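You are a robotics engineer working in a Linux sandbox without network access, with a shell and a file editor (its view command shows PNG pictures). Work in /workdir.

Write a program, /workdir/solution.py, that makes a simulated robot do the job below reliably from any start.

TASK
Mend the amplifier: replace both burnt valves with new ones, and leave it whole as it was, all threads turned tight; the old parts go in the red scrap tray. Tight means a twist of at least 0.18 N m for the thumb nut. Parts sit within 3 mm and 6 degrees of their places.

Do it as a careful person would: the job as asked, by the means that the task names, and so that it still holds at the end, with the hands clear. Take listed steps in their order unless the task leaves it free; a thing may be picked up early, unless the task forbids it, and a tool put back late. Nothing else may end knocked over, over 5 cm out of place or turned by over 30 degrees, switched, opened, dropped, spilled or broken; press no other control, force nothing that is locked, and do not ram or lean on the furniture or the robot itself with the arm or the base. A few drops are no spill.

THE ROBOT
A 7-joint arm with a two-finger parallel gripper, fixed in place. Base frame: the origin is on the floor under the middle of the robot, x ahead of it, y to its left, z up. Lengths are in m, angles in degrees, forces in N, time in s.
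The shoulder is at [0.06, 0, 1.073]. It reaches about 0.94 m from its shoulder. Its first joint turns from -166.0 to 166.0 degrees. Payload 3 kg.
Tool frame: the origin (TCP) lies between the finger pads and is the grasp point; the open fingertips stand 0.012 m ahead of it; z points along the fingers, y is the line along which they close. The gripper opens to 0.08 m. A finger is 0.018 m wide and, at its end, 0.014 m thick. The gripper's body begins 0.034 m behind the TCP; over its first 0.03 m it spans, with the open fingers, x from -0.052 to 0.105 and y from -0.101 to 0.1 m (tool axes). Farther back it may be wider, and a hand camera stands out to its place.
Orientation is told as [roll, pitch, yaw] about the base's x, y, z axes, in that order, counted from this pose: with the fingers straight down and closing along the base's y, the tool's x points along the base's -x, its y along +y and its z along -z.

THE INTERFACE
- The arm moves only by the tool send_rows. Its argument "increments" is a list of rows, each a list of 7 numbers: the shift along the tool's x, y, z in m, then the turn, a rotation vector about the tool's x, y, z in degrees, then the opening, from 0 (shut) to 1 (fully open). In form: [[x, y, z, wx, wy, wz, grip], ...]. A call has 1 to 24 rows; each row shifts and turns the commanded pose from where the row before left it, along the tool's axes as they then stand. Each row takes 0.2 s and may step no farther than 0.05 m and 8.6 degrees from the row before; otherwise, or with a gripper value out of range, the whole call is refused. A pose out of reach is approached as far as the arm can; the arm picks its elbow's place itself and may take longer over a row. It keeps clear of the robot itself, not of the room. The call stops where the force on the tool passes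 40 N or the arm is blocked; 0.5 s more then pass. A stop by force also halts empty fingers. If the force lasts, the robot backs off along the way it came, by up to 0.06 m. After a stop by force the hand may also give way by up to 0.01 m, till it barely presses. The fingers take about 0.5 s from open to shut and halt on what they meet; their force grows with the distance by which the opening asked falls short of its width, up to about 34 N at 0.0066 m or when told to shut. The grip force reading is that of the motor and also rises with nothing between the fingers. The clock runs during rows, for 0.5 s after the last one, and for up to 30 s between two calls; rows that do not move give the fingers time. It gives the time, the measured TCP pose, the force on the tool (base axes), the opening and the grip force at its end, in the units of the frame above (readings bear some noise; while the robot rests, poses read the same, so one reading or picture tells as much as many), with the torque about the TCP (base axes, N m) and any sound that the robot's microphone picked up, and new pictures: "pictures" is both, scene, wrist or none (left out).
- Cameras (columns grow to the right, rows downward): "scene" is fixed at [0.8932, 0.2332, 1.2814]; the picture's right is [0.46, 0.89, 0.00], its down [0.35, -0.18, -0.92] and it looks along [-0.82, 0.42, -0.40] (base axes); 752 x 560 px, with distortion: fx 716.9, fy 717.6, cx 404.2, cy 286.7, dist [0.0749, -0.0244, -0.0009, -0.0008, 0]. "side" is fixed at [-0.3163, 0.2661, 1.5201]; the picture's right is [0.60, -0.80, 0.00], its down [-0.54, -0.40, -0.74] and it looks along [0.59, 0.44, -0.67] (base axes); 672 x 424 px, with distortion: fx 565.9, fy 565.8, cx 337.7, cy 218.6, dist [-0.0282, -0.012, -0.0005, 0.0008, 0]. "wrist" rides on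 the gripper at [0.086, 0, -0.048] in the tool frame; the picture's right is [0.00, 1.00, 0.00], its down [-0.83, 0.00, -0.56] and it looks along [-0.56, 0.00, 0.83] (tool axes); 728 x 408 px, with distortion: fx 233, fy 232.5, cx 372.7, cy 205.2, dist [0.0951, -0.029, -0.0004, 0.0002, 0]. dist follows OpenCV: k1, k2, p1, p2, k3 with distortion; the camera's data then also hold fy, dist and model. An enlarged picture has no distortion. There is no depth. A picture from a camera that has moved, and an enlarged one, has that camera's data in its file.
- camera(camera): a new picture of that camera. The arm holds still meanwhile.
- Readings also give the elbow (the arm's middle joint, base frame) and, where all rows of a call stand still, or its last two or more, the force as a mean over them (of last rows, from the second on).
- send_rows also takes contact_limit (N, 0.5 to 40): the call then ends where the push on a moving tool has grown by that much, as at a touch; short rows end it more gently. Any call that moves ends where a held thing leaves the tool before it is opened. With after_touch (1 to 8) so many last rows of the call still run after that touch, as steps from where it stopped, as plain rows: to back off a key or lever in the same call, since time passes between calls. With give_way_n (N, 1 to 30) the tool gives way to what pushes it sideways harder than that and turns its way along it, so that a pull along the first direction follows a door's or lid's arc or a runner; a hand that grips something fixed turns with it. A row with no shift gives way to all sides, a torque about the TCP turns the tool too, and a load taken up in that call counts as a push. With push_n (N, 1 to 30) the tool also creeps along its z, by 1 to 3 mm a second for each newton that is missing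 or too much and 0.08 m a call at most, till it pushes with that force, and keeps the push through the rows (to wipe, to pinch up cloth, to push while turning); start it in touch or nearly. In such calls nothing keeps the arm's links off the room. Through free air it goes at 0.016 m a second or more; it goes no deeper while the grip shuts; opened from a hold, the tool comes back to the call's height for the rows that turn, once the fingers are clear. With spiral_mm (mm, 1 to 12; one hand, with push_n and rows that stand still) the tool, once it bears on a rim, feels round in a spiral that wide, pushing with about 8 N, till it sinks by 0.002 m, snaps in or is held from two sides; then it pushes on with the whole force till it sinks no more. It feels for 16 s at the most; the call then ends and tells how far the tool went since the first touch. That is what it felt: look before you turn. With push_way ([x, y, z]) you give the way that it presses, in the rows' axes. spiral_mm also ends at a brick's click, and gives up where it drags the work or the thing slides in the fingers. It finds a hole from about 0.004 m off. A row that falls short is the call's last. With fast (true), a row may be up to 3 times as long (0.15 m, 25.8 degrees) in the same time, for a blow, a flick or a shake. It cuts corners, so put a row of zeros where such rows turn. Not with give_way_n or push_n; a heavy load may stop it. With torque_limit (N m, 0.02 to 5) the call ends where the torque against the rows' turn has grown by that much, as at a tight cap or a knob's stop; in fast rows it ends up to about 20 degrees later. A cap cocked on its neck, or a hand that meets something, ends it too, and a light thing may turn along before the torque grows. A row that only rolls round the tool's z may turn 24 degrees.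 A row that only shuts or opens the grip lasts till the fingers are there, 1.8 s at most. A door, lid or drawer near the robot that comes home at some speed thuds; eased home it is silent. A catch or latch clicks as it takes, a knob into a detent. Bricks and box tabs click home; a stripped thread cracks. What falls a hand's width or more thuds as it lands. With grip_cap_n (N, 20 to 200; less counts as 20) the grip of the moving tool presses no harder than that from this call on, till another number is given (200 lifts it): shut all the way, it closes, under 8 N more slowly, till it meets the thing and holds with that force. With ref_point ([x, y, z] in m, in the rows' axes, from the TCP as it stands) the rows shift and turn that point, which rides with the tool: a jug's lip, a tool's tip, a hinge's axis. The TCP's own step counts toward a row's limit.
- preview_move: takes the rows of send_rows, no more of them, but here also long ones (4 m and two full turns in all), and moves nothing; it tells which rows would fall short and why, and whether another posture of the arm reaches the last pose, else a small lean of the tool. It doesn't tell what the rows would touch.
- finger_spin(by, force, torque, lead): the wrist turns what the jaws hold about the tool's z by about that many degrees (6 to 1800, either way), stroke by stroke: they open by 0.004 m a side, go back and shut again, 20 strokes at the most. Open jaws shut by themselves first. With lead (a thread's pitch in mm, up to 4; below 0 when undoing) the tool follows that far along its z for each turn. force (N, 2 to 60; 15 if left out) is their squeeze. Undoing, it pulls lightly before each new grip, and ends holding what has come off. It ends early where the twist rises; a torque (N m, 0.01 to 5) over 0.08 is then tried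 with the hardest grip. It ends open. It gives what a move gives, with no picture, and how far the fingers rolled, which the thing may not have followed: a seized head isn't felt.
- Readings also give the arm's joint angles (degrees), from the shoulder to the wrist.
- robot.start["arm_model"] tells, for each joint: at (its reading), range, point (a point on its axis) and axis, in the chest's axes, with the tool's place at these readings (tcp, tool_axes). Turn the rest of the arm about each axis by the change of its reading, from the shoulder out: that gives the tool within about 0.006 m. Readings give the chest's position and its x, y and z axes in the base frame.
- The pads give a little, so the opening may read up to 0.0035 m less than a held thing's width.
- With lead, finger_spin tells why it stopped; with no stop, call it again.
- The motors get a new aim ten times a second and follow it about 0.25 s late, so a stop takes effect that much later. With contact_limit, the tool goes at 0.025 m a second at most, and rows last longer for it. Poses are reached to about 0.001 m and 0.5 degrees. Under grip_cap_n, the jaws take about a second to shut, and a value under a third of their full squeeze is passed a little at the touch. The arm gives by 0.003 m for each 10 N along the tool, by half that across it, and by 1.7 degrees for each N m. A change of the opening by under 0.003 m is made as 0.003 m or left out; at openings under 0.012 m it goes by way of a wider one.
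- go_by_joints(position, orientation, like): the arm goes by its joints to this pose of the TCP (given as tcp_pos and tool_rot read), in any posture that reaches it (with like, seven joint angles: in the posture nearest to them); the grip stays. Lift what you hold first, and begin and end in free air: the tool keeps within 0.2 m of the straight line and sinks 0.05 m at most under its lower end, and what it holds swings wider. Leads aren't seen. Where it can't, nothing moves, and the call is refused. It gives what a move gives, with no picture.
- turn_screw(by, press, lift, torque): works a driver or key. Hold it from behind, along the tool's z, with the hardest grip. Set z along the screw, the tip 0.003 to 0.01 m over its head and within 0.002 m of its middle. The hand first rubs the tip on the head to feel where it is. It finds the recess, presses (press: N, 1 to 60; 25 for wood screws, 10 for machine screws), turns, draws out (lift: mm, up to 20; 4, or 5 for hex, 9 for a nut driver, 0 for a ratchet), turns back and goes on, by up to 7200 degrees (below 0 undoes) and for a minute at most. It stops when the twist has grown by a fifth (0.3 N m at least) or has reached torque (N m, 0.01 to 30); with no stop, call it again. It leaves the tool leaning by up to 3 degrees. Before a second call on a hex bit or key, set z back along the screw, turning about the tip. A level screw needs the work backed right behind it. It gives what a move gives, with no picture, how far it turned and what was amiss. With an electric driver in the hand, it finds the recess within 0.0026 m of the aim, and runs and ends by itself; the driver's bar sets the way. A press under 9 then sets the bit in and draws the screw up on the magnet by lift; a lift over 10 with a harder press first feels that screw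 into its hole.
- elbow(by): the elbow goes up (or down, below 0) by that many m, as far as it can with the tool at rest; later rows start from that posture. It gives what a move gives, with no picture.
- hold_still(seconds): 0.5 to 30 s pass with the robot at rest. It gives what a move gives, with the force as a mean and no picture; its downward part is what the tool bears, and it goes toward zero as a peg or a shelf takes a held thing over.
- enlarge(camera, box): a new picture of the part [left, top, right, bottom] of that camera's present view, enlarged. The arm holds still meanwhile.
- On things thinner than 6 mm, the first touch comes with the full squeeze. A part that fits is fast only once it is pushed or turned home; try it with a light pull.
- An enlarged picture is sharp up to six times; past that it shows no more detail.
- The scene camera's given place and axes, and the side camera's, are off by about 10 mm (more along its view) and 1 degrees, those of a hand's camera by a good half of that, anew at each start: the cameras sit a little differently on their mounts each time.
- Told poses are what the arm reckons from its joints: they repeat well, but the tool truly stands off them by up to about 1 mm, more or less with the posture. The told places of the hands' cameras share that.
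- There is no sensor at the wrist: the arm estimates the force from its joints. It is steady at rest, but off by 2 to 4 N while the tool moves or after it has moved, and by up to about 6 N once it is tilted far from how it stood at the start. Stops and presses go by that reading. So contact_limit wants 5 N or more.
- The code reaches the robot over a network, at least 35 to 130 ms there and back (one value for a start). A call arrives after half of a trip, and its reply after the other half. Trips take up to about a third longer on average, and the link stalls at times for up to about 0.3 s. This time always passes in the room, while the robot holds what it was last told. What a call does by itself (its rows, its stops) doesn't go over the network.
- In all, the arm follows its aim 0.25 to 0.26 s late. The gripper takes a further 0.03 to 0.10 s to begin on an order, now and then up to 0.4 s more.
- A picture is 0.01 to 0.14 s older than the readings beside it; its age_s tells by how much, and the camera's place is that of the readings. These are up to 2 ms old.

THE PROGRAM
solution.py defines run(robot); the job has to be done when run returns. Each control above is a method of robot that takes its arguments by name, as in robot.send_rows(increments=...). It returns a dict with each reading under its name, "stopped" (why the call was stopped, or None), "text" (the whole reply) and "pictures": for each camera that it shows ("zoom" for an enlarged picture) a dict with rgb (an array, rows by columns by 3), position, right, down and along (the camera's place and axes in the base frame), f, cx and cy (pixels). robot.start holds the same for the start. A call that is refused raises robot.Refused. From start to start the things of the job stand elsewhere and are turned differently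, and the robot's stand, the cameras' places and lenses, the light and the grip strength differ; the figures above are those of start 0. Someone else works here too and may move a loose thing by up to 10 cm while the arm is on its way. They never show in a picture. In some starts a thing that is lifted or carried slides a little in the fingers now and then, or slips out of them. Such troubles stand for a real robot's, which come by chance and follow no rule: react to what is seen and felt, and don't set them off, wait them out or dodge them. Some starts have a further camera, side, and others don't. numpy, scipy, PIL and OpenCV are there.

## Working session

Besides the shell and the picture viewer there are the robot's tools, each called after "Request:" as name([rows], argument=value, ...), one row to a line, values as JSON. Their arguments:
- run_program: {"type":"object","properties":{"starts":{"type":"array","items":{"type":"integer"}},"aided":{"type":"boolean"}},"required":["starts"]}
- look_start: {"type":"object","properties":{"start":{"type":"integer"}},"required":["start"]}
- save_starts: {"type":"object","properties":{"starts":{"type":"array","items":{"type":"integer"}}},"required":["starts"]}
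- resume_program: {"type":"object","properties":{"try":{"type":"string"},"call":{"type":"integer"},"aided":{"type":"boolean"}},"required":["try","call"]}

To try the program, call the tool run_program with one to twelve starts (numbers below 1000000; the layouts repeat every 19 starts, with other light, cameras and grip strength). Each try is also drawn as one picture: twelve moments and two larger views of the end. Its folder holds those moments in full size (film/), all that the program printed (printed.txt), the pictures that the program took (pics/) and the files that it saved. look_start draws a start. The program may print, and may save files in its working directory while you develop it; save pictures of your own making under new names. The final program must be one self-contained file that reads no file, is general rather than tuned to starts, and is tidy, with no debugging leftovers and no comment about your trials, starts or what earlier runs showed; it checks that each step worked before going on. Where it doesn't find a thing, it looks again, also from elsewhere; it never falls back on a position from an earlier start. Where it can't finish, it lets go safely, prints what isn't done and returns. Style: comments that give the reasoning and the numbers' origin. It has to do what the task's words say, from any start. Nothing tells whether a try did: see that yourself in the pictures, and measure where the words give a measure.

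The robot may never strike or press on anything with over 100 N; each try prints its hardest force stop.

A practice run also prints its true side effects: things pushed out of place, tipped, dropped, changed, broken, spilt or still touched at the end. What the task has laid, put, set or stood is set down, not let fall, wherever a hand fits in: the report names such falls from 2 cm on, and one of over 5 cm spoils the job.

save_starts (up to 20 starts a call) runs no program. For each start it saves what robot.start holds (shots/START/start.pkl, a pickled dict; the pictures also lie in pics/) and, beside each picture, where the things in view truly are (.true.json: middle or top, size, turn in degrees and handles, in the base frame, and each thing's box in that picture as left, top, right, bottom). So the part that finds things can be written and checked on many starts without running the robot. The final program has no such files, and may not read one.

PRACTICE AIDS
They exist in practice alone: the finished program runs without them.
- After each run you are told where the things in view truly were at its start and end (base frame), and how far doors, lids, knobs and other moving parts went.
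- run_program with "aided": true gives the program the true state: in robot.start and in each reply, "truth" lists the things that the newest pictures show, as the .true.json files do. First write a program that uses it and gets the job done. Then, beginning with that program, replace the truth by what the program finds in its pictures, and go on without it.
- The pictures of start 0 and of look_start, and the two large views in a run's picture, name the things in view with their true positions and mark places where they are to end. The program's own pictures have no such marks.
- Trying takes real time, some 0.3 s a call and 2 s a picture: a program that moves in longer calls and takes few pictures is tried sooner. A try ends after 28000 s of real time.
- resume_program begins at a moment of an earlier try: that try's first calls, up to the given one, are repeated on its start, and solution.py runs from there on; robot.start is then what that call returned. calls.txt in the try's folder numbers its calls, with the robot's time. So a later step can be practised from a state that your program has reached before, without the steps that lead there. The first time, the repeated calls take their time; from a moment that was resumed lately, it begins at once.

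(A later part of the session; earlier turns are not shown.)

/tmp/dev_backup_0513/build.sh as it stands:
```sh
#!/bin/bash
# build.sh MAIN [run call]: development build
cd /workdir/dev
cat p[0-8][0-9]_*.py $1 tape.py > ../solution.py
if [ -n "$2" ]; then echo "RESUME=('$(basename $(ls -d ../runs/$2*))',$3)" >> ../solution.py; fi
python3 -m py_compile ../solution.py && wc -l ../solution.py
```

```bash
cd /workdir/dev; sed -n 1,270p p85_job.py
```

```text
# ---------------------------------------------------------------------------------------------
# Where each thing can be held, and where it can be put.
# ---------------------------------------------------------------------------------------------

UPRIGHTING = grasp_at([0, 0, 0.049], 2 * GLASS_RADIUS, 70, 180, 0.005)      # the usual grasp for it


def laid(flat, cost):
    """A valve that came upright is laid with its base down and its dome raised by up to 30 degrees."""
    floor = place(flat, VALVE_SKIN)[:, 2].min()
    turns = [(flat[1] @ rot_y(-raised), raised / 8) for raised in (0, 15, 30)]
    return [((np.append(flat[0][:2], resting("old", floor * UP, R)[0][2]), R), cost + more) for R, more in turns]


class Porter(Handler):
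    holder_home = None      # where the holder stood before it was moved aside

    def holds(self, name):
        """Pairs of grasps and of the poses that the thing may be taken to have."""
        pose = self.scene.poses[name]
        if name == "nut":
            return [(nut_grasps() + nut_end_grasps(), spun(pose, range(0, 360, 15)))]
        if name == "bar":
            return [(bar_grasps(), [(pose, 0)])]
        if name == "holder":
            # At the end of its reach the hand has to lean; the jaws then tip the light block a little.
            tipped = [(chain(pose, (0.018 * (UP - rot_x(a) @ UP), rot_x(a))), abs(a) / 3) for a in (0, -8, 8)]
            return [(holder_grasps(), tipped)]
        if standing(pose):
            return [(top_grasps(range(-40, 41, 10)), spun(pose, range(0, 360, 15)))]
        # A lying valve is round, so the jaws may close a little off the level.
        return [(side_grasps(), spun(pose, range(-24, 25, 6), 0.1)), (end_grasps(), spun(pose, range(-48, 49, 8), 0.02))]

    def plan_move(self, name, goals):
        return cheapest([self.plan(name, grasps, starts, goals) for grasps, starts in self.holds(name)])

    def parking(self, name, avoid=None):
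        """Places on the bare bench at which the hand has room; avoid are points to keep clear of."""
        yaws = self.front() + np.arange(0, 360, 30)
        if is_valve(name):
            # With its dome toward the robot, a valve is taken by a hand that leans away from it.
            turns = [(rot_z(yaw) @ rot_y(92), abs(wrap(yaw - self.front())) / 90) for yaw in yaws]
            places = self.free_places(name, turns, 0.012, self.on_bench(0.10, -0.13), 96, avoid)
            later = self.rate(name, [(pose, UPRIGHTING) for pose, _ in places]) if places else []
            return [pair for (pose, cost), more in zip(places, later) if np.isfinite(more) for pair in laid(pose, cost + more)]
        if name == "holder":
            p, R = self.holder_home or self.scene.poses[name]
            turns = [(R @ rot_z(yaw), abs(yaw) / 30) for yaw in (0, -15, 15, 90)]
            places = [(pose, cost + self.uprighting_cost(pose)) for pose, cost in self.free_places(name, turns, 0.006, p, 80, avoid)]
            return [(pose, cost) for pose, cost in places if np.isfinite(cost)]
        if name == "bar":
            return self.free_places(name, [(rot_z(yaw), 0) for yaw in yaws], 0.012, self.on_bench(-0.14, -0.14), 60, avoid)
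        # A hand that low turns the nut by 70 degrees at most, so righting it may take two moves. By its
        # centre of gravity it falls upright from 36 degrees, and onto its side from 115. Its top then
        # had best face the robot.
        turns = [(rot_z(yaw) @ rot_y(tilt), cost + (tilt > 30) * abs(wrap(yaw - self.front())) / 45) for yaw in yaws
                 for tilt, cost in ((0, 0), (15, 3), (28, 6), (NUT_LEAN, 20), (90, 30), (110, 33), (180, 60))]
        return self.free_places(name, turns, 0.02, self.on_bench(-0.05, -0.115), 252, avoid)

    def uprighting_cost(self, holder):
        holes = [pose for x in HOLE_X for pose, _ in spun(lifted(holder, HOLDER_HEIGHT, x), range(0, 360, 30))]
        return self.rate("holder", [(hole, UPRIGHTING) for hole in holes]).min()

    def tray_places(self, name):
        tray, places = self.scene.poses["tray"], []
        solids = self.scene.solids(name, "bench")
        for x, y in ((-0.04, 0), (0.04, 0), (0, -0.025), (0, 0.025), (-0.02, -0.02), (0.02, 0.02), (0, 0)):
            for yaw in range(0, 360, 45):
                flat = resting("old", place(tray, [x, y, TRAY_FLOOR]), tray[1] @ rot_z(yaw) @ LYING)
                room = nearest(solids, place(flat, VALVE_SKIN) + 0.012 * UP).min()
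                places += laid(flat, 2 * (x == y == 0) - 50 * room) if room > 0.005 else []
        return places

    def hole_places(self):
        return [pair for hole in self.vacant(self.holes()) for pair in spun(hole, range(0, 360, 15))]

    def plan_stowing(self, name):
        goals = self.tray_places(name) if name in OLD else self.hole_places() if name in NEW else self.parking(name)
        return self.plan_move(name, goals)

    def stow(self, plan):
        self.take(plan)
        self.put_away()

    def put_away(self):
        """Get the held thing out of the hand: into the tray or the holder if it belongs there."""
        with contextlib.suppress(NoRoom):
            if self.held in OLD and self.refusals < 3:
                tool = self.carry(self.tray_places(self.held))
                self.check_from_hover("tray")
                return self.set_down(*tool)
            if self.held in NEW and self.refusals < 3:
                return self.stand_in_holder(self.hole_places())
        with contextlib.suppress(NoRoom):
            if self.refusals < 5:
                return self.set_down(*self.carry(self.parking(self.held)))
        self.let_go_here()

    def stand_in_holder(self, goals):
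        """The leaning hand hides the holder from its camera, so the touch has to tell that it is in."""
        tool = self.carry(goals)
        if abs(self.feel_in(*tool, SPIGOT_LENGTH, 8)) > 0.006:
            self.fail(tool, "holder", f"{self.held} does not go into it")
        self.release(tool)
        self.doubted["holder"] = self.scene.poses["holder"]     # feeling round may have dragged it

    def move_to(self, plan):
        if plan.name == "holder" and self.holder_home is None:
            self.holder_home = self.scene.poses["holder"]
        self.take(plan)
        self.set_down(*self.carry([(plan.goal, 0)]))

    def make_room(self, planner):
        """Move a loose thing away that keeps the planner from finding a plan. Tells whether it could."""
        loose = [name for name in ("bar", "nut", *NEW) if not self.mounted(name)]
        loose += ["holder"] if len(self.vacant(self.holes())) == 2 else []
        for names in [[name] for name in loose] + [loose]:
            self.scene.ignored = names
            wanted = planner()
            self.scene.ignored = []
            names = [name for name in names if wanted and name != wanted.name]
            if names:
                hand = np.vstack([HAND_BODY, *finger_points(wanted.grasp.width + 2 * wanted.grasp.gap)])
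                hand = np.vstack([place(wanted.grasp.pose, hand), SKINS[kind(wanted.name)]])
                hand = np.vstack([place(wanted.start, hand), place(wanted.goal, hand)])
                name = min(names, key=lambda name: nearest(SOLIDS[kind(name)](self.scene.poses[name]), hand).min())
                plan = self.plan_move(name, self.parking(name, avoid=hand))
                if plan:
                    self.move_to(plan)
                    return True
        return False

    def slides(self, name):
        """The poses nearby that a thing can be slid to, on its level and without meeting anything."""
        pose, frame = self.scene.poses[name], self.scene.frame
        centre = middle(name, pose)
        solids = self.scene.solids(name, "bench") + [lambda points: local(frame, points)[..., 1] - self.scene.edge - 0.03]
        ends = []
        for length, yaw, angle in itertools.product((0.02, 0.04, 0.065, 0.11), self.front() + np.arange(0, 360, 30),
                                                    range(-60, 61, 30) if name == "bar" else [0]):
            way = [chain((centre + k * length * direction(yaw), rot_z(k * angle)), (pose[0] - centre, pose[1]))
                   for k in np.linspace(0, 1, 9)]
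            room = nearest(solids, np.array([place(step, SKINS[kind(name)]) for step in way]) + 0.003 * UP).min(1)
            level = all(self.on_deck(point) == self.on_deck(centre) for point in middle(name, way[-1]) + ring(0.015, 0.0, count=4))
            if level and room.min() > min(room[0], 0.002) - 0.001:
                ends.append(way[-1])
        return ends

    def plan_dragging(self, name):
        """Fingertips on top of a thing, and a slide after which more of its steep grasps have room."""
        pose = self.scene.poses[name]
        floor = footing(name, pose)[2]
        tools = [(chain(start, grasp.pose), grasp) for grasps, starts in self.holds(name) for start, _ in starts for grasp in grasps]
        steep = [grasp._replace(pose=chain(inverse(pose), tool)) for tool, grasp in tools if tool[1][2, 2] < -0.8
                 and place(tool, finger_points(grasp.width + 2 * grasp.gap))[..., 2].min() > floor]
        steep, ends = steep[::len(steep) // 40 + 1], [pose] + self.slides(name)
        costs = self.rate(name, [(end, grasp) for end in ends for grasp in steep]).clip(0, 20).reshape(len(ends), -1).mean(1)
        # Where it takes more than one slide, room at the height of the hand's body shows the way.
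        above = np.array([middle(name, end) + 0.05 * UP for end in ends])
        costs -= 150 * nearest(self.scene.solids(name, "bench"), above).clip(0, 0.05)
        goals = [(ends[k], costs[k]) for k in np.argsort(costs)[:12] if costs[k] < costs[0] - 1]
        say('DRAGS', name, len(steep), len(ends), costs[0], np.sort(costs)[:3])
        top = place(pose, SKINS[kind(name)])
        top = top[top[:, 2] > top[:, 2].max() - 0.006]
        touches = [touch._replace(pose=chain(inverse(pose), touch.pose), cost=touch.cost + 50 * np.linalg.norm(offset))
                   for offset in 0.7 * (top - top.mean(0))[::max(1, len(top) // 8)]
                   for touch in fingertip_touches(top.mean(0) + offset)]
        return self.plan(name, touches, [(pose, 0)], goals)

    def drag_out(self, name):
        """Where the jaws can't get round a thing, the pads' rubber draws it over the wood. Tells whether it could."""
        plan = self.plan_dragging(name)
        if plan:
            (p, R), goal = chain(plan.start, plan.grasp.pose), chain(plan.goal, plan.grasp.pose)
            say('DRAG', name, 1000 * local(self.scene.frame, p), R[:, 2], 1000 * (goal[0] - p) @ self.scene.frame[1], rotvec(goal[1] @ R.T)[2])
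            self.asked_opening = 0.0
            self.travel(p + HOVER * UP, R)
            self.failed.append((p, R))      # should the thing not follow, the next try touches it elsewhere
            self.doubted[name] = plan.start
            if self.lower(p, R, beyond=0.008) < 0.012:
                self.doubted[name] = self.scene.poses[name] = plan.goal
                self.move([*goal[0][:2], self.p[2]], goal[1], 0.004, push_n=TOUCH, push_way=(R.T @ -UP).tolist())
            self.rise()
        return bool(plan)


# ---------------------------------------------------------------------------------------------
# The job. Each step is chosen from how things stand, so it goes on from any mishap.
# ---------------------------------------------------------------------------------------------

PITCH = 0.8             # mm, of the M5 stud
TIGHT = 0.30            # N m; well over the 0.18 asked for


def plugging_grasps():
    """From all sides of the mark; best with the hand camera, along the tool's x, over mark and arrow."""
    return [grasp._replace(pose=chain((np.zeros(3), rot_z(yaw)), grasp.pose),
                           cost=grasp.cost + angle_between(grasp.pose[1][:, 2], -UP) / 10 + 2 * ramp(abs(wrap(yaw - 180)), 45, 75))
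            for grasp in top_grasps(range(-40, 41, 10))[::2] for yaw in range(0, 360, 15)]


class Job(Porter):
    def __init__(self, robot):
        super().__init__(robot)
        self.plugged = set()    # new valves that have snapped in
        self.cleared = set()    # new valves that were laid out in the open
        self.marked = set()     # standing ones whose pose tells where the mark is
        self.tight = False

    def take(self, plan):
        self.plugged.discard(plan.name)
        self.cleared.discard(plan.name)
        self.marked.discard(plan.name)
        super().take(plan)

    # The nut

    def spin(self, **arguments):
        """The jaws open between the strokes, so the nut does not count as held meanwhile."""
        self.held = None
        reply = self.note(self.robot.finger_spin(force=20, **arguments))
        self.scene.poses["nut"] = lifted(*self.seats("nut"), np.clip(self.nut_height(), 0, THREAD))
        say('spin', 1000 * self.nut_height())
        return reply["stopped"] or ""

    def nut_height(self):
        return self.held_pose()[0][2] - self.amp(z=NUT_SEAT)[2]

    def plan_nut(self):
        """Straight down on the nut and on the stud, for the wrist has to turn it."""
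        starts, goals = (spun(pose, range(0, 360, 15)) for pose in (self.scene.poses["nut"], *self.seats("nut")))
        return self.plan("nut", nut_grasps()[:1], starts, starts if self.mounted("nut") else goals)

    def nut_is_free(self):
        """On its thread it resists a pull of 3.5 mm with 12 N, about half of what would tip the amplifier."""
        self.set_opening(0.0)
        z = self.p[2]
        self.shift(0.0035 * UP)
        risen = self.p[2] - z
        say('free?', 1000 * risen, self.force)
        self.shift(-0.0035 * UP)
        return risen > 0.0025

    def take_nut_off(self, plan):
        self.grip(plan)
        p, turned = self.p, 0.0
        while "come off" not in self.spin(by=-1800, torque=1.0, lead=-PITCH):
            turned += max(360, abs(self.reply["fingers rolled"])) / 360 * PITCH / 1000
            # The strokes' light pulls let the hand creep up the nut, and they miss one that binds a little.
            self.open_jaws()
            self.move([*p[:2], p[2] + min(turned, THREAD)], self.R)
            if turned > 0.75 * THREAD and self.nut_is_free():
                break
            if turned > 2 * THREAD:
                raise Mishap("nut", "it has not come off")
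        self.hold("nut")
        self.set_opening(0.0)
        self.lift(STUD_TOP - NUT_SEAT + 0.009 - self.nut_height())
        self.step_out()
        self.put_away()

    def put_nut_on(self, plan):
        self.take(plan)
        p, R = self.carry(spun(*self.seats("nut"), range(0, 360, 15)))
        self.check_from_hover("bar")
        if abs(self.feel_in(p + THREAD * UP, R, STUD_TOP - NUT_SEAT - THREAD, 4)) > 0.004:
            self.fail((p, R), "bar", "the nut does not go onto the stud")
        # The hand follows the lead even if the nut does not, so it ends 2.5 mm past the seat.
```

```bash
cd /workdir/dev; sed -n 270,520p p85_job.py
```

```text
        # The hand follows the lead even if the nut does not, so it ends 2.5 mm past the seat.
        tight = False
        while not tight and self.nut_height() > -0.0025:
            stopped = self.spin(by=min(1800, 360 * (1000 * self.nut_height() + 3) / PITCH), torque=TIGHT, lead=PITCH)
            if stopped and "twist" not in stopped:
                break
            tight = bool(stopped) and self.prove_tight()
        self.open_jaws()
        self.rise()
        self.scene.poses["nut"], = self.seats("nut")
        top = self.amp(z=NUT_SEAT + NUT_HEIGHT)
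        felt = self.feel_top(top, 0.009) if tight else None
        say('top', felt and 1000 * (felt - top[2]))
        if felt is None or abs(felt - top[2]) > 0.002:
            raise Mishap("nut", "it has not come down tight on the bar")
        self.tight = True

    def prove_tight(self):
        """Turn the nut on with the full grip and read the twist, which has 0.06 N m of noise."""
        idle = np.mean([self.note(self.robot.hold_still(seconds=0.5))["torque"][2] for _ in range(3)])
        self.set_opening(0.0)
        twists = [0.0]
        while len(twists) < 14 and min(twists[-2:]) < TIGHT:
            self.send([[0, 0, 0, 0, 0, 3.0]])
            twists.append(self.reply["torque"][2] - idle)
        say('twists', idle, np.round(twists, 2))
        self.open_jaws()
        return min(twists[-2:]) >= TIGHT

    # The bar

    def bar_goals(self):
        """The way round that it was is preferred, though its ends look alike."""
        return spun(*self.seats("bar"), (0, 180), 0.1)

    def plan_bar(self):
        return self.plan("bar", bar_grasps()[:2], [(self.scene.poses["bar"], 0)], self.bar_goals())

    def put_bar_on(self, plan):
        self.take(plan)
        tool = self.carry(self.bar_goals())
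        self.check_from_hover("amp")
        if abs(self.feel_in(*tool, STUD_TOP - POST_TOP, 4)) > 0.004:
            self.fail(tool, "amp", "the bar does not go down onto its post")
        self.release(tool)

    def handy(self, name):
        """Whether the bar or the nut stands on the bench so that it can be taken and put on."""
        p, R = self.scene.poses[name]
        return R[2, 2] > 0.995 and p[2] < self.scene.bench + 0.002 and bool(self.plan_nut() if name == "nut" else self.plan_bar())

    # The new valves

    def plan_uprighting(self, names):
        """A lying valve goes into the holder; if the hand is cramped there, first out into the open."""
        upright = cheapest([self.plan_stowing(name) for name in names])
        if upright and upright.cost < 6:
            return upright
        clearing = cheapest([self.plan_move(name, self.parking(name)) for name in names if name not in self.cleared])
        return upright if upright and (clearing is None or upright.cost < clearing.cost + 4) else clearing

    def upright(self, plan):
        if standing(plan.goal):
            return self.stow(plan)
        self.move_to(plan)
        self.cleared.add(plan.name)

    def seek_mark(self, name):
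        """If the mark faces a side from which nothing can be seen, a third of a turn brings it round."""
        if self.locate_mark(name):
            return self.marked.add(name)
        plan = self.plan_move(name, spun(self.scene.poses[name], (-120, 120)))
        if plan is None:
            raise GiveUp("the white mark was not found")
        self.stand_anew(plan)

    def stand_anew(self, plan):
        self.take(plan)
        self.stand_in_holder([(plan.goal, 0)])

    def socket_goals(self, name):
        return [(socket, 0) for socket in self.vacant(self.sockets(), but=name)]

    def plan_plugging(self, name):
        return self.plan(name, plugging_grasps(), [(self.scene.poses[name], 0)], self.socket_goals(name))

    def plan_turning(self, name):
        """The hand that suits the socket may not suit the valve as it stands; it then stands it anew."""
        grasps = plugging_grasps()
        costs = np.min([self.rate(name, [(socket, grasp) for grasp in grasps]) for socket, _ in self.socket_goals(name)], 0)
        costs += [grasp.cost for grasp in grasps]
        best = np.argsort(costs)[:30]
        goals = [(pose, np.min(costs[best] + self.rate(name, [(pose, grasps[k]) for k in best])))
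                 for hole in self.vacant(self.holes(), but=name) for pose, _ in spun(hole, range(0, 360, 30))]
        return self.plan_move(name, [(pose, 2 * cost) for pose, cost in goals if np.isfinite(cost)])

    def plug_in(self, plan):
        name = plan.name
        self.take(plan)
        tool = self.carry(self.socket_goals(name))
        self.check_from_hover("amp")
        if self.feel_in(*tool, SPIGOT_LENGTH, 4) < 0.010:
            self.push_home()
        if not self.snapped:
            self.fail(tool, "amp", f"{name} does not snap into its socket")
        self.release(tool)
        del self.doubted[name]
        self.plugged.add(name)

    # What comes next

    def plan_holder_back(self):
        p, R = self.holder_home
        solids = self.scene.solids("holder", "bench")
        goals = [((p + [x, y, 0], R), 100 * np.hypot(x, y)) for x in (0, -0.012, 0.012) for y in (0, -0.012, 0.012)]
        return self.plan_move("holder", [goal for goal in goals if nearest(solids, place(goal[0], SKINS["holder"])).min() > 0.003])

    def holder_away(self):
        """Whether it was moved aside and is not yet back, to within half of what would be out of place."""
        home, now = self.holder_home, self.scene.poses["holder"]
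        return bool(home and (np.linalg.norm(home[0] - now[0]) > 0.025 or angle_between(home[1][:, 0], now[1][:, 0]) > 15))

    def strays(self):
        """The parts that have come off the amplifier, but do not lie as they should."""
        return [name for name in ("nut", "bar", *OLD)
                if not (self.mounted(name) or (self.scrapped(name) if name in OLD else self.handy(name)))]

    def steps(self):
        """What could be done next, the most pressing first, as pairs of a planner and a doer of its plan."""
        def stowing(names):
            return [(functools.partial(self.plan_stowing, name), self.stow) for name in names]

        poses = self.scene.poses
        loose = [name for name in ("nut", "bar", *OLD, *NEW) if not self.mounted(name)]
        litter = [name for name in loose if self.on_deck(middle(name, poses[name]))]
        fresh = [name for name in NEW if name not in self.plugged]
        lying = [name for name in fresh if not standing(poses[name])]
        steps = stowing(self.strays())
        if set(litter) & set(NEW):
            steps.append((lambda: self.plan_uprighting(set(litter) & set(NEW)), self.upright))
        # Taking apart. A mounted part also comes off again if something lies under it.
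        if "nut" not in loose:
            steps += [] if self.tight else [(self.plan_nut, self.take_nut_off)]
        elif fresh or litter:
            steps += stowing(["bar"] if "bar" not in loose else [name for name in OLD if name not in loose] + [*self.plugged] * bool(litter))
        if steps:
            return steps
        # Putting together
        for name in fresh:
            if name in self.marked:
                return [(lambda: self.plan_plugging(name), self.plug_in), (lambda: self.plan_turning(name), self.stand_anew)]
            if name not in lying:
                return [(lambda: name, self.seek_mark)]
        if lying:
            steps = [(lambda: self.plan_uprighting(lying), self.upright)]
            if self.cleared:    # one lies in the open, so it is at the holder that the hand lacks room
                steps.append((lambda: self.plan_move("holder", self.parking("holder")), self.move_to))
            return steps
        if "bar" in loose:
            return [(self.plan_bar, self.put_bar_on)]
        if "nut" in loose:
            return [(self.plan_nut, self.put_nut_on)]
        return [(self.plan_holder_back, self.move_to)] if self.holder_away() else []

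    def advance(self, steps):
        """Do the first step that there is room for, if need be with less to spare; else make room.

        A finger that grazes something only stops the hand, but after two failed tries, making room
        comes before that risk.
        """
        def do_step():
            for planner, doer in steps:
                if plan := planner():
                    doer(plan)
                    return True
            return False

        def make_room():
            stuck = self.strays() or [name for name in NEW if self.caution < 1 and not standing(self.scene.poses[name])]
            return any(self.make_room(planner) for planner, _ in steps) or any(map(self.drag_out, stuck))

        second, third = (0.3, do_step), (1.0, make_room)
        for self.caution, action in ((1.0, do_step), *((second, third) if len(self.failed) < 2 else (third, second)),
                                     (0.3, make_room)):
            if action():
                return
        raise GiveUp("the hand has no room for the next step")

    def look_again(self):
        """The things that others rest on or are found by come first."""
        for name in sorted(self.doubted, key=lambda name: name not in ("amp", "holder", "tray")):
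            if name != self.held:
                self.find_again(name, self.doubted[name])
                del self.doubted[name]
                self.marked.discard(name)
                if not self.mounted(name):
                    self.plugged.discard(name)

    def mend(self):
        self.survey()
        # The job takes 10 to 14 steps; the rest is for mending mishaps.
        for _ in range(50):
            try:
                self.caution = 1.0
                self.look_again()
                if self.held:
                    self.put_away()
                elif steps := self.steps():
                    self.advance(steps)
                else:
                    self.check_tray(OLD)
                    if not self.steps():
                        return
            except (Mishap, NoRoom) as trouble:
                print(trouble)
                say('MISHAP', trouble)
                if isinstance(trouble, Mishap) and trouble.name in self.scene.poses:
                    self.doubted[trouble.name] = self.scene.poses[trouble.name]
                with contextlib.suppress(Mishap):
                    self.back_off()
        raise GiveUp("too many steps went wrong")

    def left_undone(self):
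        if "amp" not in self.scene.poses:
            return ["the whole job"]
        return ([f"{name} is not in the tray" for name in OLD if not self.scrapped(name)]
                + [f"{name} is not plugged in" for name in NEW if name not in self.plugged]
                + ["the bar is not on"] * (not self.mounted("bar")) + ["the nut is not back on tight"] * (not self.tight)
                + ["the holder is not back in its place"] * ("holder" in self.scene.poses and self.holder_away()))


def run(robot):
    job = Job(robot)
    try:
        job.mend()
        print("The amplifier is mended.")
        say('DONE')
    except (GiveUp, NoRoom, Mishap, robot.Refused) as trouble:
        print(f"Giving up: {trouble}.")
        say('GIVEUP', trouble, _tb.format_exc()[-900:])
        with contextlib.suppress(GiveUp, NoRoom, Mishap, robot.Refused):
            if job.held:
                job.put_away()
        with contextlib.suppress(Mishap, robot.Refused):
            job.let_go_here() if job.held else job.back_off()
        print("Not done: " + "; ".join(job.left_undone()))
```

```bash
cd /workdir/dev; (time ./mk mock.py 0 1 2 3 4 5 6 7 8 9 10 11 12 13 14 15 16 17 18) 2>&1 | sed 's/>nut c0 L0//g; s/>bar c[0-9] L0//g; s/ z44//g; s/\(STUCK \)\+/STUCK /g' | cut -c1-420
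```

```text
0 OK 37s 151calls   >old0 c4 L29 >old1 c4 L29 >new0 c7 L1 end (75,-145) >new0 c3 L21 >new0 c3 L9 >new1 c13 L32 end ! (75,-145) >new1 c3 L21 >new1 c3 L19  
2 OK 42s 148calls   >old0 c3 L39 >old1 c4 L29 MISS1 >new1 c7 L1 end (105,-145) >new1 c4 L21 >new1 c3 L9 >new0 c13 L28 ! (105,-145) >new0 c5 L21 B-12/21 >new0 c5 L0 z49  
4 OK 42s 148calls   >old0 c4 L39 >old1 c5 L29 z50 >new0 c10 L6 (120,-115) >new0 c6 L21 B-10/23 >new0 c3 L19 >new1 c13 L16 end (105,-100) >new1 c6 L21 B-5/23 >new1 c4 L9  
6 OK 76s 153calls   >old0 c4 L39 >old1 c5 L19 >new1 c7 L1 (90,-115) >new1 c6 L21 B-20/60 >new1 c2 L19 >new0 c8 L1 end (105,-145) B19/5 >new0 c6 L21 B-24/60 OVER1 BYJOINTS >new0 c3 L9  
8 OK 47s 153calls   >old0 c3 L39 z50 >old1 c4 L29 >new0 c3 L1 (90,-144) >new0 c3 L21 B10/20 >new0 c3 L9 >new1 c7 L12 (90,-144) >new1 c3 L21 B10/20 >new1 c3 L19  
10 OK 46s 148calls   >old0 c4 L39 >old1 c5 L19 >new1 c3 L1 (74,-130) >new1 c3 L21 B10/66 >new1 c3 L19 >new0 c10 L1 end (74,-130) >new0 c3 L21 B10/66 >new0 c3 L9  
12 OK 77s 169calls   B39/8 >old0 c4 L29 MISS1 >old1 c4 L19 >new1 c8 L1 end (90,-145) B48/8 >new1 c6 L21 B-23/15 FAST21 >new1 c3 L19 >holder c5 L0 ! (270,5) >new0 c12 L8 end ! (105,-115) >new0 c5 L21 B-20/56 >new0 c3 L19  B8/39  >holder c0 L0 (275,51)
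14 OK 39s 148calls   >old0 c4 L39 z50 >old1 c5 L29 z50 >new0 c6 L1 end (75,-144) >new0 c4 L21 B9/30 >new0 c2 L19 >new1 c12 L23 end (75,-144) >new1 c4 L21 B9/30 >new1 c3 L9  
16 OK 46s 146calls   >old0 c4 L29 >old1 c5 L29 B10/54 >new1 c5 L1 (90,-130) >new1 c5 L21 B-20/40 >new1 c2 L19 >new0 c7 L1 end (90,-145) >new0 c5 L21 B-20/40 >new0 c3 L9  
18 OK 51s 149calls   >old0 c3 L39 >old1 c5 L29 z50 >new1 c2 L11 (105,-144) >new1 c5 L21 >new1 c3 L9 >new0 c11 L24 end ! (105,-144) >new0 c5 L21 >new0 c3 L9  
1 OK 105s 180calls   >old0 c4 L29 >old1 c4 L39 B11/83 >new1 c3 L1 (90,-144) >new1 c3 L21 >new1 c3 L9 >holder c13 L7 ! (-14,-129) >holder c5 L0 (255,5) >new0 c18 L30 ! (120,-130) >new0 c6 L21 B-10/26 >new0 c3 L9   >holder c3 L0 (253,51)
3 OK 42s 152calls   B39/9 >old0 c4 L39 >old1 c6 L29 B8/52 >new1 c8 L1 (105,-130) B55/7 >new1 c5 L21 B-23/32 >new1 c3 L19 >new0 c15 L21 end ! (90,-129) B22/6 >new0 c5 L21 B7/32 >new0 c3 L19  B9/39 
5 OK 47s 151calls   >old0 c4 L29 >old1 c4 L19 >new0 c6 L1 (90,-115) >new0 c7 L21 B-4/17 >new0 c2 L19 >new1 c9 L1 end (74,-130) >new1 c6 L21 B-18/17 >new1 c3 L9  FAST21 
7 OK 20s 110calls   >old0 c4 L39 >old1 c5 L19 >new1 c2 L19 >new0 c8 L11 B6/33 >new0 c3 L19  
9 OK 43s 150calls   >old0 c4 L39 >old1 c4 L19 >new1 c6 L1 (104,-130) >new1 c8 L21 B-21/38 MISS6 FAST20 >new1 c2 L19 >new0 c9 L1 end (74,-130) >new0 c6 L21 B-18/58 >new0 c3 L9  
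11 OK 65s 149calls   >old0 c4 L39 >old1 c4 L19 >new1 c3 L12 (75,-130) >new1 c5 L21 B8/26 >new1 c3 L19 >new0 c4 L6 (75,-130) >new0 c5 L21 B8/26 >new0 c3 L9  
13 OK 56s 147calls   >old0 c4 L39 >old1 c5 L19 >new1 c11 L1 end (75,-144) B21/3 >new1 c7 L11 B-6/27 >new1 c3 L9 >new0 c12 L10 end (75,-144) B53/4 >new0 c6 L11 B-6/48 >new0 c3 L19  
15 OK 60s 171calls   >old0 c4 L39 >old1 c5 L19 z50 >new1 c8 L8 end (90,-145) >new1 c5 L21 B0/40 >new1 c2 L9 >holder c7 L14 (345,5) >new0 c6 L12 (90,-130) >new0 c3 L21 >new0 c3 L9   >holder c0 L0 (237,22)
17 OK 45s 151calls   B35/11 >old0 c4 L39 >old1 c5 L19 >new0 c13 L8 end (105,-144) B16/0 >new0 c9 L21 B-22/36 >new0 c3 L9 >new1 c12 L1 end (105,-144) B25/0 >new1 c8 L11 B-13/36 MISS3 >new1 c5 L9  B11/35 

real	8m29.154s
user	15m27.666s
sys	0m17.257s
```

```bash
cd /workdir/dev; ./build.sh main.py; cat p30_vision.py; cat lg
```

```text
2545 ../solution.py

# ---------------------------------------------------------------------------------------------
# Seeing: colour classes and templates find a thing, its edges in several views then measure it.
# ---------------------------------------------------------------------------------------------

MOUNT_DOUBT = [0.006] * 3 + [0.6] * 3       # the hand camera's error by the data sheet


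class View:
    """A picture. mount is the camera's error (shift and turn in its own axes), shared by reference."""

    def __init__(self, picture, mount=None):
        self.picture = picture
        self.rgb = picture["rgb"].astype(np.float32)
        axes = np.stack([picture["right"], picture["down"], picture["along"]], 1)
        self.told = np.array(picture["position"], float), Rotation.from_matrix(axes).as_matrix()
        self.mount = np.zeros(6) if mount is None else mount
        self.f = np.array([picture["f"], picture.get("fy", picture["f"])])
        self.centre = np.array([picture["cx"], picture["cy"]])
        self.dist = picture.get("dist")
        self.open = np.ones(self.rgb.shape[:2], np.uint8)

    def without(self, bodies, border):
        """The same view, blind where these convex bodies (sets of points) and a border round them are."""
        view = copy.copy(self)
        view.open = self.open.copy()
        for body in bodies:
            hull = cv2.convexHull(self.project(body).astype(np.int32))
            cv2.fillConvexPoly(view.open, hull, 0)
            cv2.polylines(view.open, [hull], True, 0, int(1 + 2 * border * self.scale(body.mean(0))))
        return view

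    def pose(self, extra=0.0):
        error = self.mount + extra
        return chain(self.told, (error[:3], from_rotvec(error[3:])))

    def project(self, points, extra=0.0):
        p = local(self.pose(extra), points)
        xy = np.clip(p[..., :2] / np.maximum(p[..., 2:], 1e-3), -4, 4)
        if self.dist is not None:
            k1, k2, p1, p2, k3 = self.dist
            x, y = xy[..., 0], xy[..., 1]
            r2 = np.minimum(x * x + y * y, 3.3)         # the lens model holds only inside the picture
            xy = xy * (1 + k1 * r2 + k2 * r2 ** 2 + k3 * r2 ** 3)[..., None] + np.stack(
                [2 * p1 * x * y + p2 * (r2 + 2 * x * x), p1 * (r2 + 2 * y * y) + 2 * p2 * x * y], -1)
        return self.centre + self.f * xy

    def scale(self, point):
        """Pixels to the metre at a point's distance."""
        return self.f[0] / max(local(self.pose(), point)[2], 0.03)

    def hit(self, pixel, z):
        """Where a pixel's ray meets the level z."""
        xy = (np.asarray(pixel, float) - self.centre) / self.f
        if self.dist is not None:
            xy = cv2.undistortPoints(xy.reshape(1, 1, 2), np.eye(3), np.array(self.dist))[0, 0]
        eye, axes = self.pose()
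        ray = axes @ [*xy, 1.0]
        return eye + ray * (z - eye[2]) / min(ray[2], -1e-3)

    def read(self, pixels, image=None):
        """Colours at a 2-d array of pixels, and whether the scene is in view there."""
        u, v = pixels.astype(np.float32).transpose(2, 0, 1)
        image = self.rgb if image is None else image
        return (cv2.remap(image, u, v, cv2.INTER_LINEAR, borderMode=cv2.BORDER_REPLICATE),
                cv2.remap(self.open, u, v, cv2.INTER_NEAREST) > 0)

    def read_plane(self, points):
        """Like read, for a grid of points; smoothed to the grid's spacing to take out the grain."""
        pixels = self.project(points)
        spacing = np.median(np.linalg.norm(np.diff(pixels, axis=1), axis=-1))
        return self.read(pixels, cv2.GaussianBlur(self.rgb, (0, 0), max(0.5, 0.4 * spacing)))

    def sees(self, points, solids, margin=-0.0005):
        """Whether the line of sight to each point misses the solids."""
        toward = unit(self.pose()[0] - points)
        steps = np.concatenate([np.arange(0.003, 0.04, 0.003), np.arange(0.04, 0.16, 0.008)])
        return nearest(solids, points[:, None] + steps[:, None] * toward[:, None]).min(1) > margin


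def plane(pose, x_range, y_range, z, cell):
    """A level grid of points in a pose's frame; rows run along its y, columns along its x."""
    x, y = np.meshgrid(np.arange(*x_range, cell), np.arange(*y_range, cell))
    return place(pose, np.stack([x, y, np.full_like(x, z)], -1))


def ramp(value, zero, one):
    return np.clip((value - zero) / (one - zero), 0, 1).astype(np.float32)


class Colours:
    """Soft colour classes. They rest on ratios of the channels, which the light hardly changes.

    Typical (log red/green, log green/blue): grey (0, 0), bench wood (0.21, 0.32), the bar
    (0.35, 0.2), brass (0.19, 0.64), the tray (0.76, 0.07); a camera's cast shifts them by 0.06.
    """

    def __init__(self, rgb, seen=True):
        logs = np.log(rgb + 8.0)
        rg, gb = logs[..., 0] - logs[..., 1], logs[..., 1] - logs[..., 2]
        warmth, hue, self.light = rg + gb, rg - gb, logs.mean(-1)
        woody = seen & (warmth > 0.25) & (warmth < 0.8) & (hue > -0.28) & (hue < 0.0)
        wood_warmth, wood_hue, self.wood_light = (
            np.median(v[woody]) if woody.sum() > 50 else default
            for v, default in ((warmth, 0.53), (hue, -0.11), (self.light, np.median(self.light))))
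        self.seen = seen
        hue, warmth = hue - wood_hue, warmth / wood_warmth
        self.red = ramp(hue, 0.35, 0.55) * ramp(gb, 0.4, 0.3) * seen
        self.brown = ramp(hue, 0.08, 0.18) * ramp(hue, 0.6, 0.45) * ramp(warmth, 0.3, 0.5) * ramp(warmth, 2.1, 1.7) * seen
        self.brass = ramp(hue, -0.06, -0.18) * ramp(warmth, 0.45, 0.65) * seen
        self.wood = ramp(warmth, 0.45, 0.7) * ramp(np.abs(hue), 0.26, 0.16) * ramp(warmth, 2.0, 1.7) * seen
        self.grey = ramp(np.abs(warmth), 0.75, 0.45) * seen
        self.dark = ramp(self.light - self.wood_light, -0.35, -0.8) * seen
        self.pale = self.grey * ramp(self.light - self.wood_light, -0.2, 0.1)


def search(points, cell, radius, score, yaws, count=1, apart=0.02):
    """The best places of a pattern on a grid, as (score, point, yaw against the grid's x).

    score(mean, yaw) rates all places at once; mean(image, shape) averages an image over the part of
    the pattern for which shape(x, y) is true.
    """
    n = int(radius / cell)
    x, y = np.meshgrid(np.arange(-n, n + 1) * cell, np.arange(-n, n + 1) * cell)
    best, best_yaw = np.full(points.shape[:2], -np.inf), np.zeros(points.shape[:2])
    for yaw in yaws:
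        c, s = direction(yaw)[:2]

        def mean(image, shape):
            kernel = shape(c * x + s * y, c * y - s * x).astype(np.float32)
            return cv2.filter2D(np.float32(image), -1, kernel / kernel.sum(), borderType=cv2.BORDER_CONSTANT)

        rated = score(mean, yaw)
        best_yaw[rated > best] = yaw
        best = np.maximum(best, rated)
    best[:n], best[-n:], best[:, :n], best[:, -n:] = [-np.inf] * 4      # the pattern juts out there
    found = []
    for _ in range(count):
        at = np.unravel_index(np.argmax(best), best.shape)
        found.append((best[at], points[at], best_yaw[at]))
        best[np.linalg.norm(points - points[at], axis=-1) < apart] = -np.inf
    return found


def within(x0, x1, y0, y1):
    return lambda x, y: (x >= x0) & (x <= x1) & (y >= y0) & (y <= y1)


def around(r0, r1, x0=0.0):
    return lambda x, y: (np.hypot(x - x0, y) >= r0) & (np.hypot(x - x0, y) <= r1)


# How the inside of an outline differs from its surroundings, in the logarithms of red, green and
# blue (None: in any way). Those whose weights sum to zero are blind to shadows.
DARKER, GREYER = np.array([-0.5, -0.5, -0.5]), np.array([-2.0, 0.0, 2.0])
REDDER, YELLOWER = np.array([1.0, -1.0, 0.0]), np.array([0.5, 0.8, -0.6])


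def trace(view, pose, outlines, solids, spacing, extra=0.0):
    """The parts of a thing's outlines that a view shows, one outline at a time.

    Yields points (thing's frame), their pixels, the outward normals there, and the contrast.
    """
    for loop, contrast, *keep in outlines(local(pose, view.pose(extra)[0])):
        points = subdivide(loop, spacing)
        pixels = view.project(place(pose, points), extra)
        tangent = unit(np.roll(pixels, -1, 0) - np.roll(pixels, 1, 0))
        normal = tangent[:, ::-1] * [1, -1] * np.sign(cv2.contourArea(np.float32(pixels), True))
        use = np.sum(tangent * np.roll(tangent, 1, 0), 1) > 0.9         # corners have no normal
        use &= keep[0](points) if keep else True
        use &= view.read(pixels[None])[1][0] & view.sees(place(pose, points), solids)
        if use.any():
            yield points[use], pixels[use], normal[use], contrast


def hunt(views, outlines, pose, spread, solids):
    """Try many poses round a rough one, ever closer, for the most contrast across the outlines."""
    draws = np.random.default_rng(0).normal(size=(1000, 6))
    for width, shrink in ((0.003, 1.0), (0.002, 0.5), (0.001, 0.25), (0.0005, 0.1)):
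        tries = np.vstack([np.zeros(6), draws * spread * shrink])
        p, R = pose[0] + tries[:, :3], from_rotvec(tries[:, 3:]) @ pose[1]
        score = np.zeros(len(tries))
        for view in views:
            size = max(1.0, width * view.scale(pose[0]))
            image = np.log(cv2.GaussianBlur(view.rgb, (0, 0), size / 2) + 20)
            for points, _, normal, contrast in trace(view, pose, outlines, solids, 0.003):
                pixels = view.project(p[:, None] + points @ R.transpose(0, 2, 1))
                (inside, seen), (outside, also) = (view.read(pixels + k * normal, image) for k in (-size, size))
                step = np.linalg.norm(inside - outside, axis=2) if contrast is None else (inside - outside) @ contrast
                score += np.where(seen & also, np.clip(step, -0.3, 0.8), 0.2).sum(1)
        pose = p[np.argmax(score)], R[np.argmax(score)]
    return pose


def find_edges(view, pose, outlines, reach, solids, extra):
    """Look across a thing's outlines for the picture's edges, up to reach to either side.

    Returns the outlines' points (thing's frame), their normals and edges (pixels), and weights.
    """
    scale = view.scale(pose[0])
    half = max(3.0, reach * scale)
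    offsets = np.linspace(-half, half, 2 * int(min(half * 2, 20)) + 1)
    image = np.log(cv2.GaussianBlur(view.rgb, (0, 0), max(0.8, half / 12)) + 20)
    columns = [(np.zeros((0, 3)), np.zeros((0, 2)), np.zeros((0, 2)), np.zeros(0))]
    for points, pixels, normal, contrast in trace(view, pose, outlines, solids, max(0.0012, 4 / scale), extra):
        colours, seen = view.read(pixels[:, None] + offsets[:, None] * normal[:, None], image)
        inward = -np.gradient(colours, offsets, axis=1)
        strength = np.linalg.norm(inward, axis=2) if contrast is None else inward @ contrast
        peak = np.where((strength[:, 1:-1] >= strength[:, :-2]) & (strength[:, 1:-1] > strength[:, 2:]),
                        (strength * np.exp(-0.7 * (offsets / half) ** 2))[:, 1:-1], 0)
        at = peak.argmax(1) + 1
        a, b, c = (strength[np.arange(len(at)), at + k] for k in (-1, 0, 1))
        fraction = np.clip(0.5 * (a - c) / np.minimum(a - 2 * b + c, -1e-6), -1, 1)
        edge = pixels + (offsets[at] + fraction * (offsets[1] - offsets[0]))[:, None] * normal
        # An edge counts fully from a step of about a fifth of the local brightness on.
        weight = ramp(peak.max(1) * max(1.2, half / 12) * 2.5, 0.03, 0.2)
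        columns.append([column[seen.all(1)] for column in (points, normal, edge, weight)])
    return [np.concatenate(column) for column in zip(*columns)]


def fit(views, outlines, pose, spread, reaches, solids=(), calibrate=False):
    """Move a thing's pose till its outlines lie on the edges in all views.

    spread says how far the pose may be off (shift along and turn about the base's axes). Each
    view may shift by 0.3 mm and 0.05 degrees of its own, for the arm's posture errors; with
    calibrate, the hand camera's mount error is solved too.
    Returns the pose and the share of the outlines that found their edge.
    """
    mount = MOUNT_DOUBT if calibrate else [1e-7] * 6
    own = [slice(12 + 6 * k, 18 + 6 * k) for k in range(len(views))]
    x, first, share = np.zeros(own[-1].stop), pose, 0.0
    for reach in reaches:
        # While the mount is still unknown, each view has to find its edges by itself.
        slack = reach if calibrate and reach > 0.002 else 0.0003
        sigma = np.concatenate([spread, mount] + [[slack] * 3 + [0.05] * 3] * len(views))
        edges = [find_edges(view, pose, outlines, reach, solids, x[6:12] + x[part])
                 for view, part in zip(views, own)]
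        for tolerance in np.geomspace(reach, reach / 5, 5):
            normal_matrix, gradient = np.eye(len(x)), x / sigma
            good, total = 0.0, 0
            for view, part, (points, normal, edge, weight) in zip(views, own, edges):
                camera, world = view.pose(x[6:12] + x[part]), place(pose, points)
                seen = local(camera, world)
                miss = np.sum((view.project(world, x[6:12] + x[part]) - edge) * normal, 1) * seen[:, 2] / view.f[0]
                slope = np.column_stack([normal, -np.sum(normal * seen[:, :2], 1) / seen[:, 2]])
                pull = slope @ camera[1].T
                J = np.zeros((len(points), len(x)))
                J[:, :6] = np.hstack([pull, np.radians(np.cross(world - pose[0], pull))])
                J[:, 6:12] = J[:, part] = np.hstack([-slope, np.radians(np.cross(slope, seen))])
                J *= sigma
                # Neighbouring points share their errors, so each counts as a loose measurement.
                w = weight / (1 + (miss / tolerance) ** 2) ** 2 / max(0.0005, 2 * tolerance) ** 2
                normal_matrix += J.T @ (w[:, None] * J)
                gradient += J.T @ (w * miss)
                good += np.sum(np.sqrt(weight) * (np.abs(miss) < np.maximum(0.0005, seen[:, 2] / view.f[0])))
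                total += len(points)
            x -= sigma * np.linalg.solve(normal_matrix, gradient)
            pose, share = (first[0] + x[:3], from_rotvec(x[3:6]) @ first[1]), good / max(total, 30)
    if calibrate:
        views[0].mount += x[6:12]
    return pose, share

#!/bin/bash
# lg RUN [from] [to] : compact log (notes, stops and unusual replies only); ALL=1 for everything
f=$(ls -d /workdir/runs/$1*/log.txt | head -1)
awk -v a=${2:-0} -v b=${3:-99999} -v all=${ALL:-0} '/^#/{n=substr($1,2)+0} n>=a&&n<=b{ if(all||$0!~/^#/||$0!~/(\] *$|enlarge|camera)/) print ($0~/^#/?"":"@" n " ") $0}' $f | sed -e 's/, /,/g' | cut -c1-${W:-230}
```

Request:
run_program(starts=[96])

```text
start 96: the program ran to its end; ended at 889 s after 294 calls; force stops 0; side effects: none; picture: runs/034_start96/film.png
truly, at the start (base frame, m): retainer bar middle [0.562, 0.477, 0.874], turned -45.0 degrees; power valve middle [0.88, 0.284, 0.755], turned 129.0 degrees; power valve middle [0.796, 0.255, 0.755], turned 36.0 degrees; thumb nut middle [0.562, 0.477, 0.885], turned -45.0 degrees; burnt valve middle [0.535, 0.504, 0.829], turned -45.0 degrees; burnt valve middle [0.589, 0.45, 0.829], turned -45.0 degrees; red scrap tray top [0.693, 0.179, 0.744], turned 140.0 degrees
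truly, at the end (base frame, m): retainer bar middle [0.562, 0.478, 0.874], turned 134.0 degrees; power valve middle [0.535, 0.504, 0.829], turned -44.0 degrees; power valve middle [0.589, 0.45, 0.829], turned -44.0 degrees; thumb nut middle [0.562, 0.477, 0.885], turned -101.0 degrees; burnt valve middle [0.727, 0.157, 0.76], turned -42.0 degrees; burnt valve middle [0.657, 0.2, 0.76], turned -38.0 degrees; red scrap tray top [0.693, 0.178, 0.744], turned 140.0 degrees; scrap tray middle [0.693, 0.178, 0.756], turned -40.0 degrees; switch washer middle [0.771, 0.058, 0.756], turned -45.0 degrees; small pickup ring middle [0.839, 0.062, 0.757], turned 45.0 degrees; large pickup ring middle [0.887, 0.11, 0.757], turned 45.0 degrees; switch nut middle [0.808, 0.021, 0.758], turned -45.0 degrees; valve holder middle [0.79, 0.345, 0.752], turned -59.0 degrees; parts board middle [0.896, 0.118, 0.749], turned -45.0 degrees; bridge pickup middle [0.937, 0.159, 0.761], turned 45.0 degrees; switch tip middle [0.839, -0.01, 0.756], turned -45.0 degrees
bar: it does not seem to be where it was
The amplifier is mended.
```

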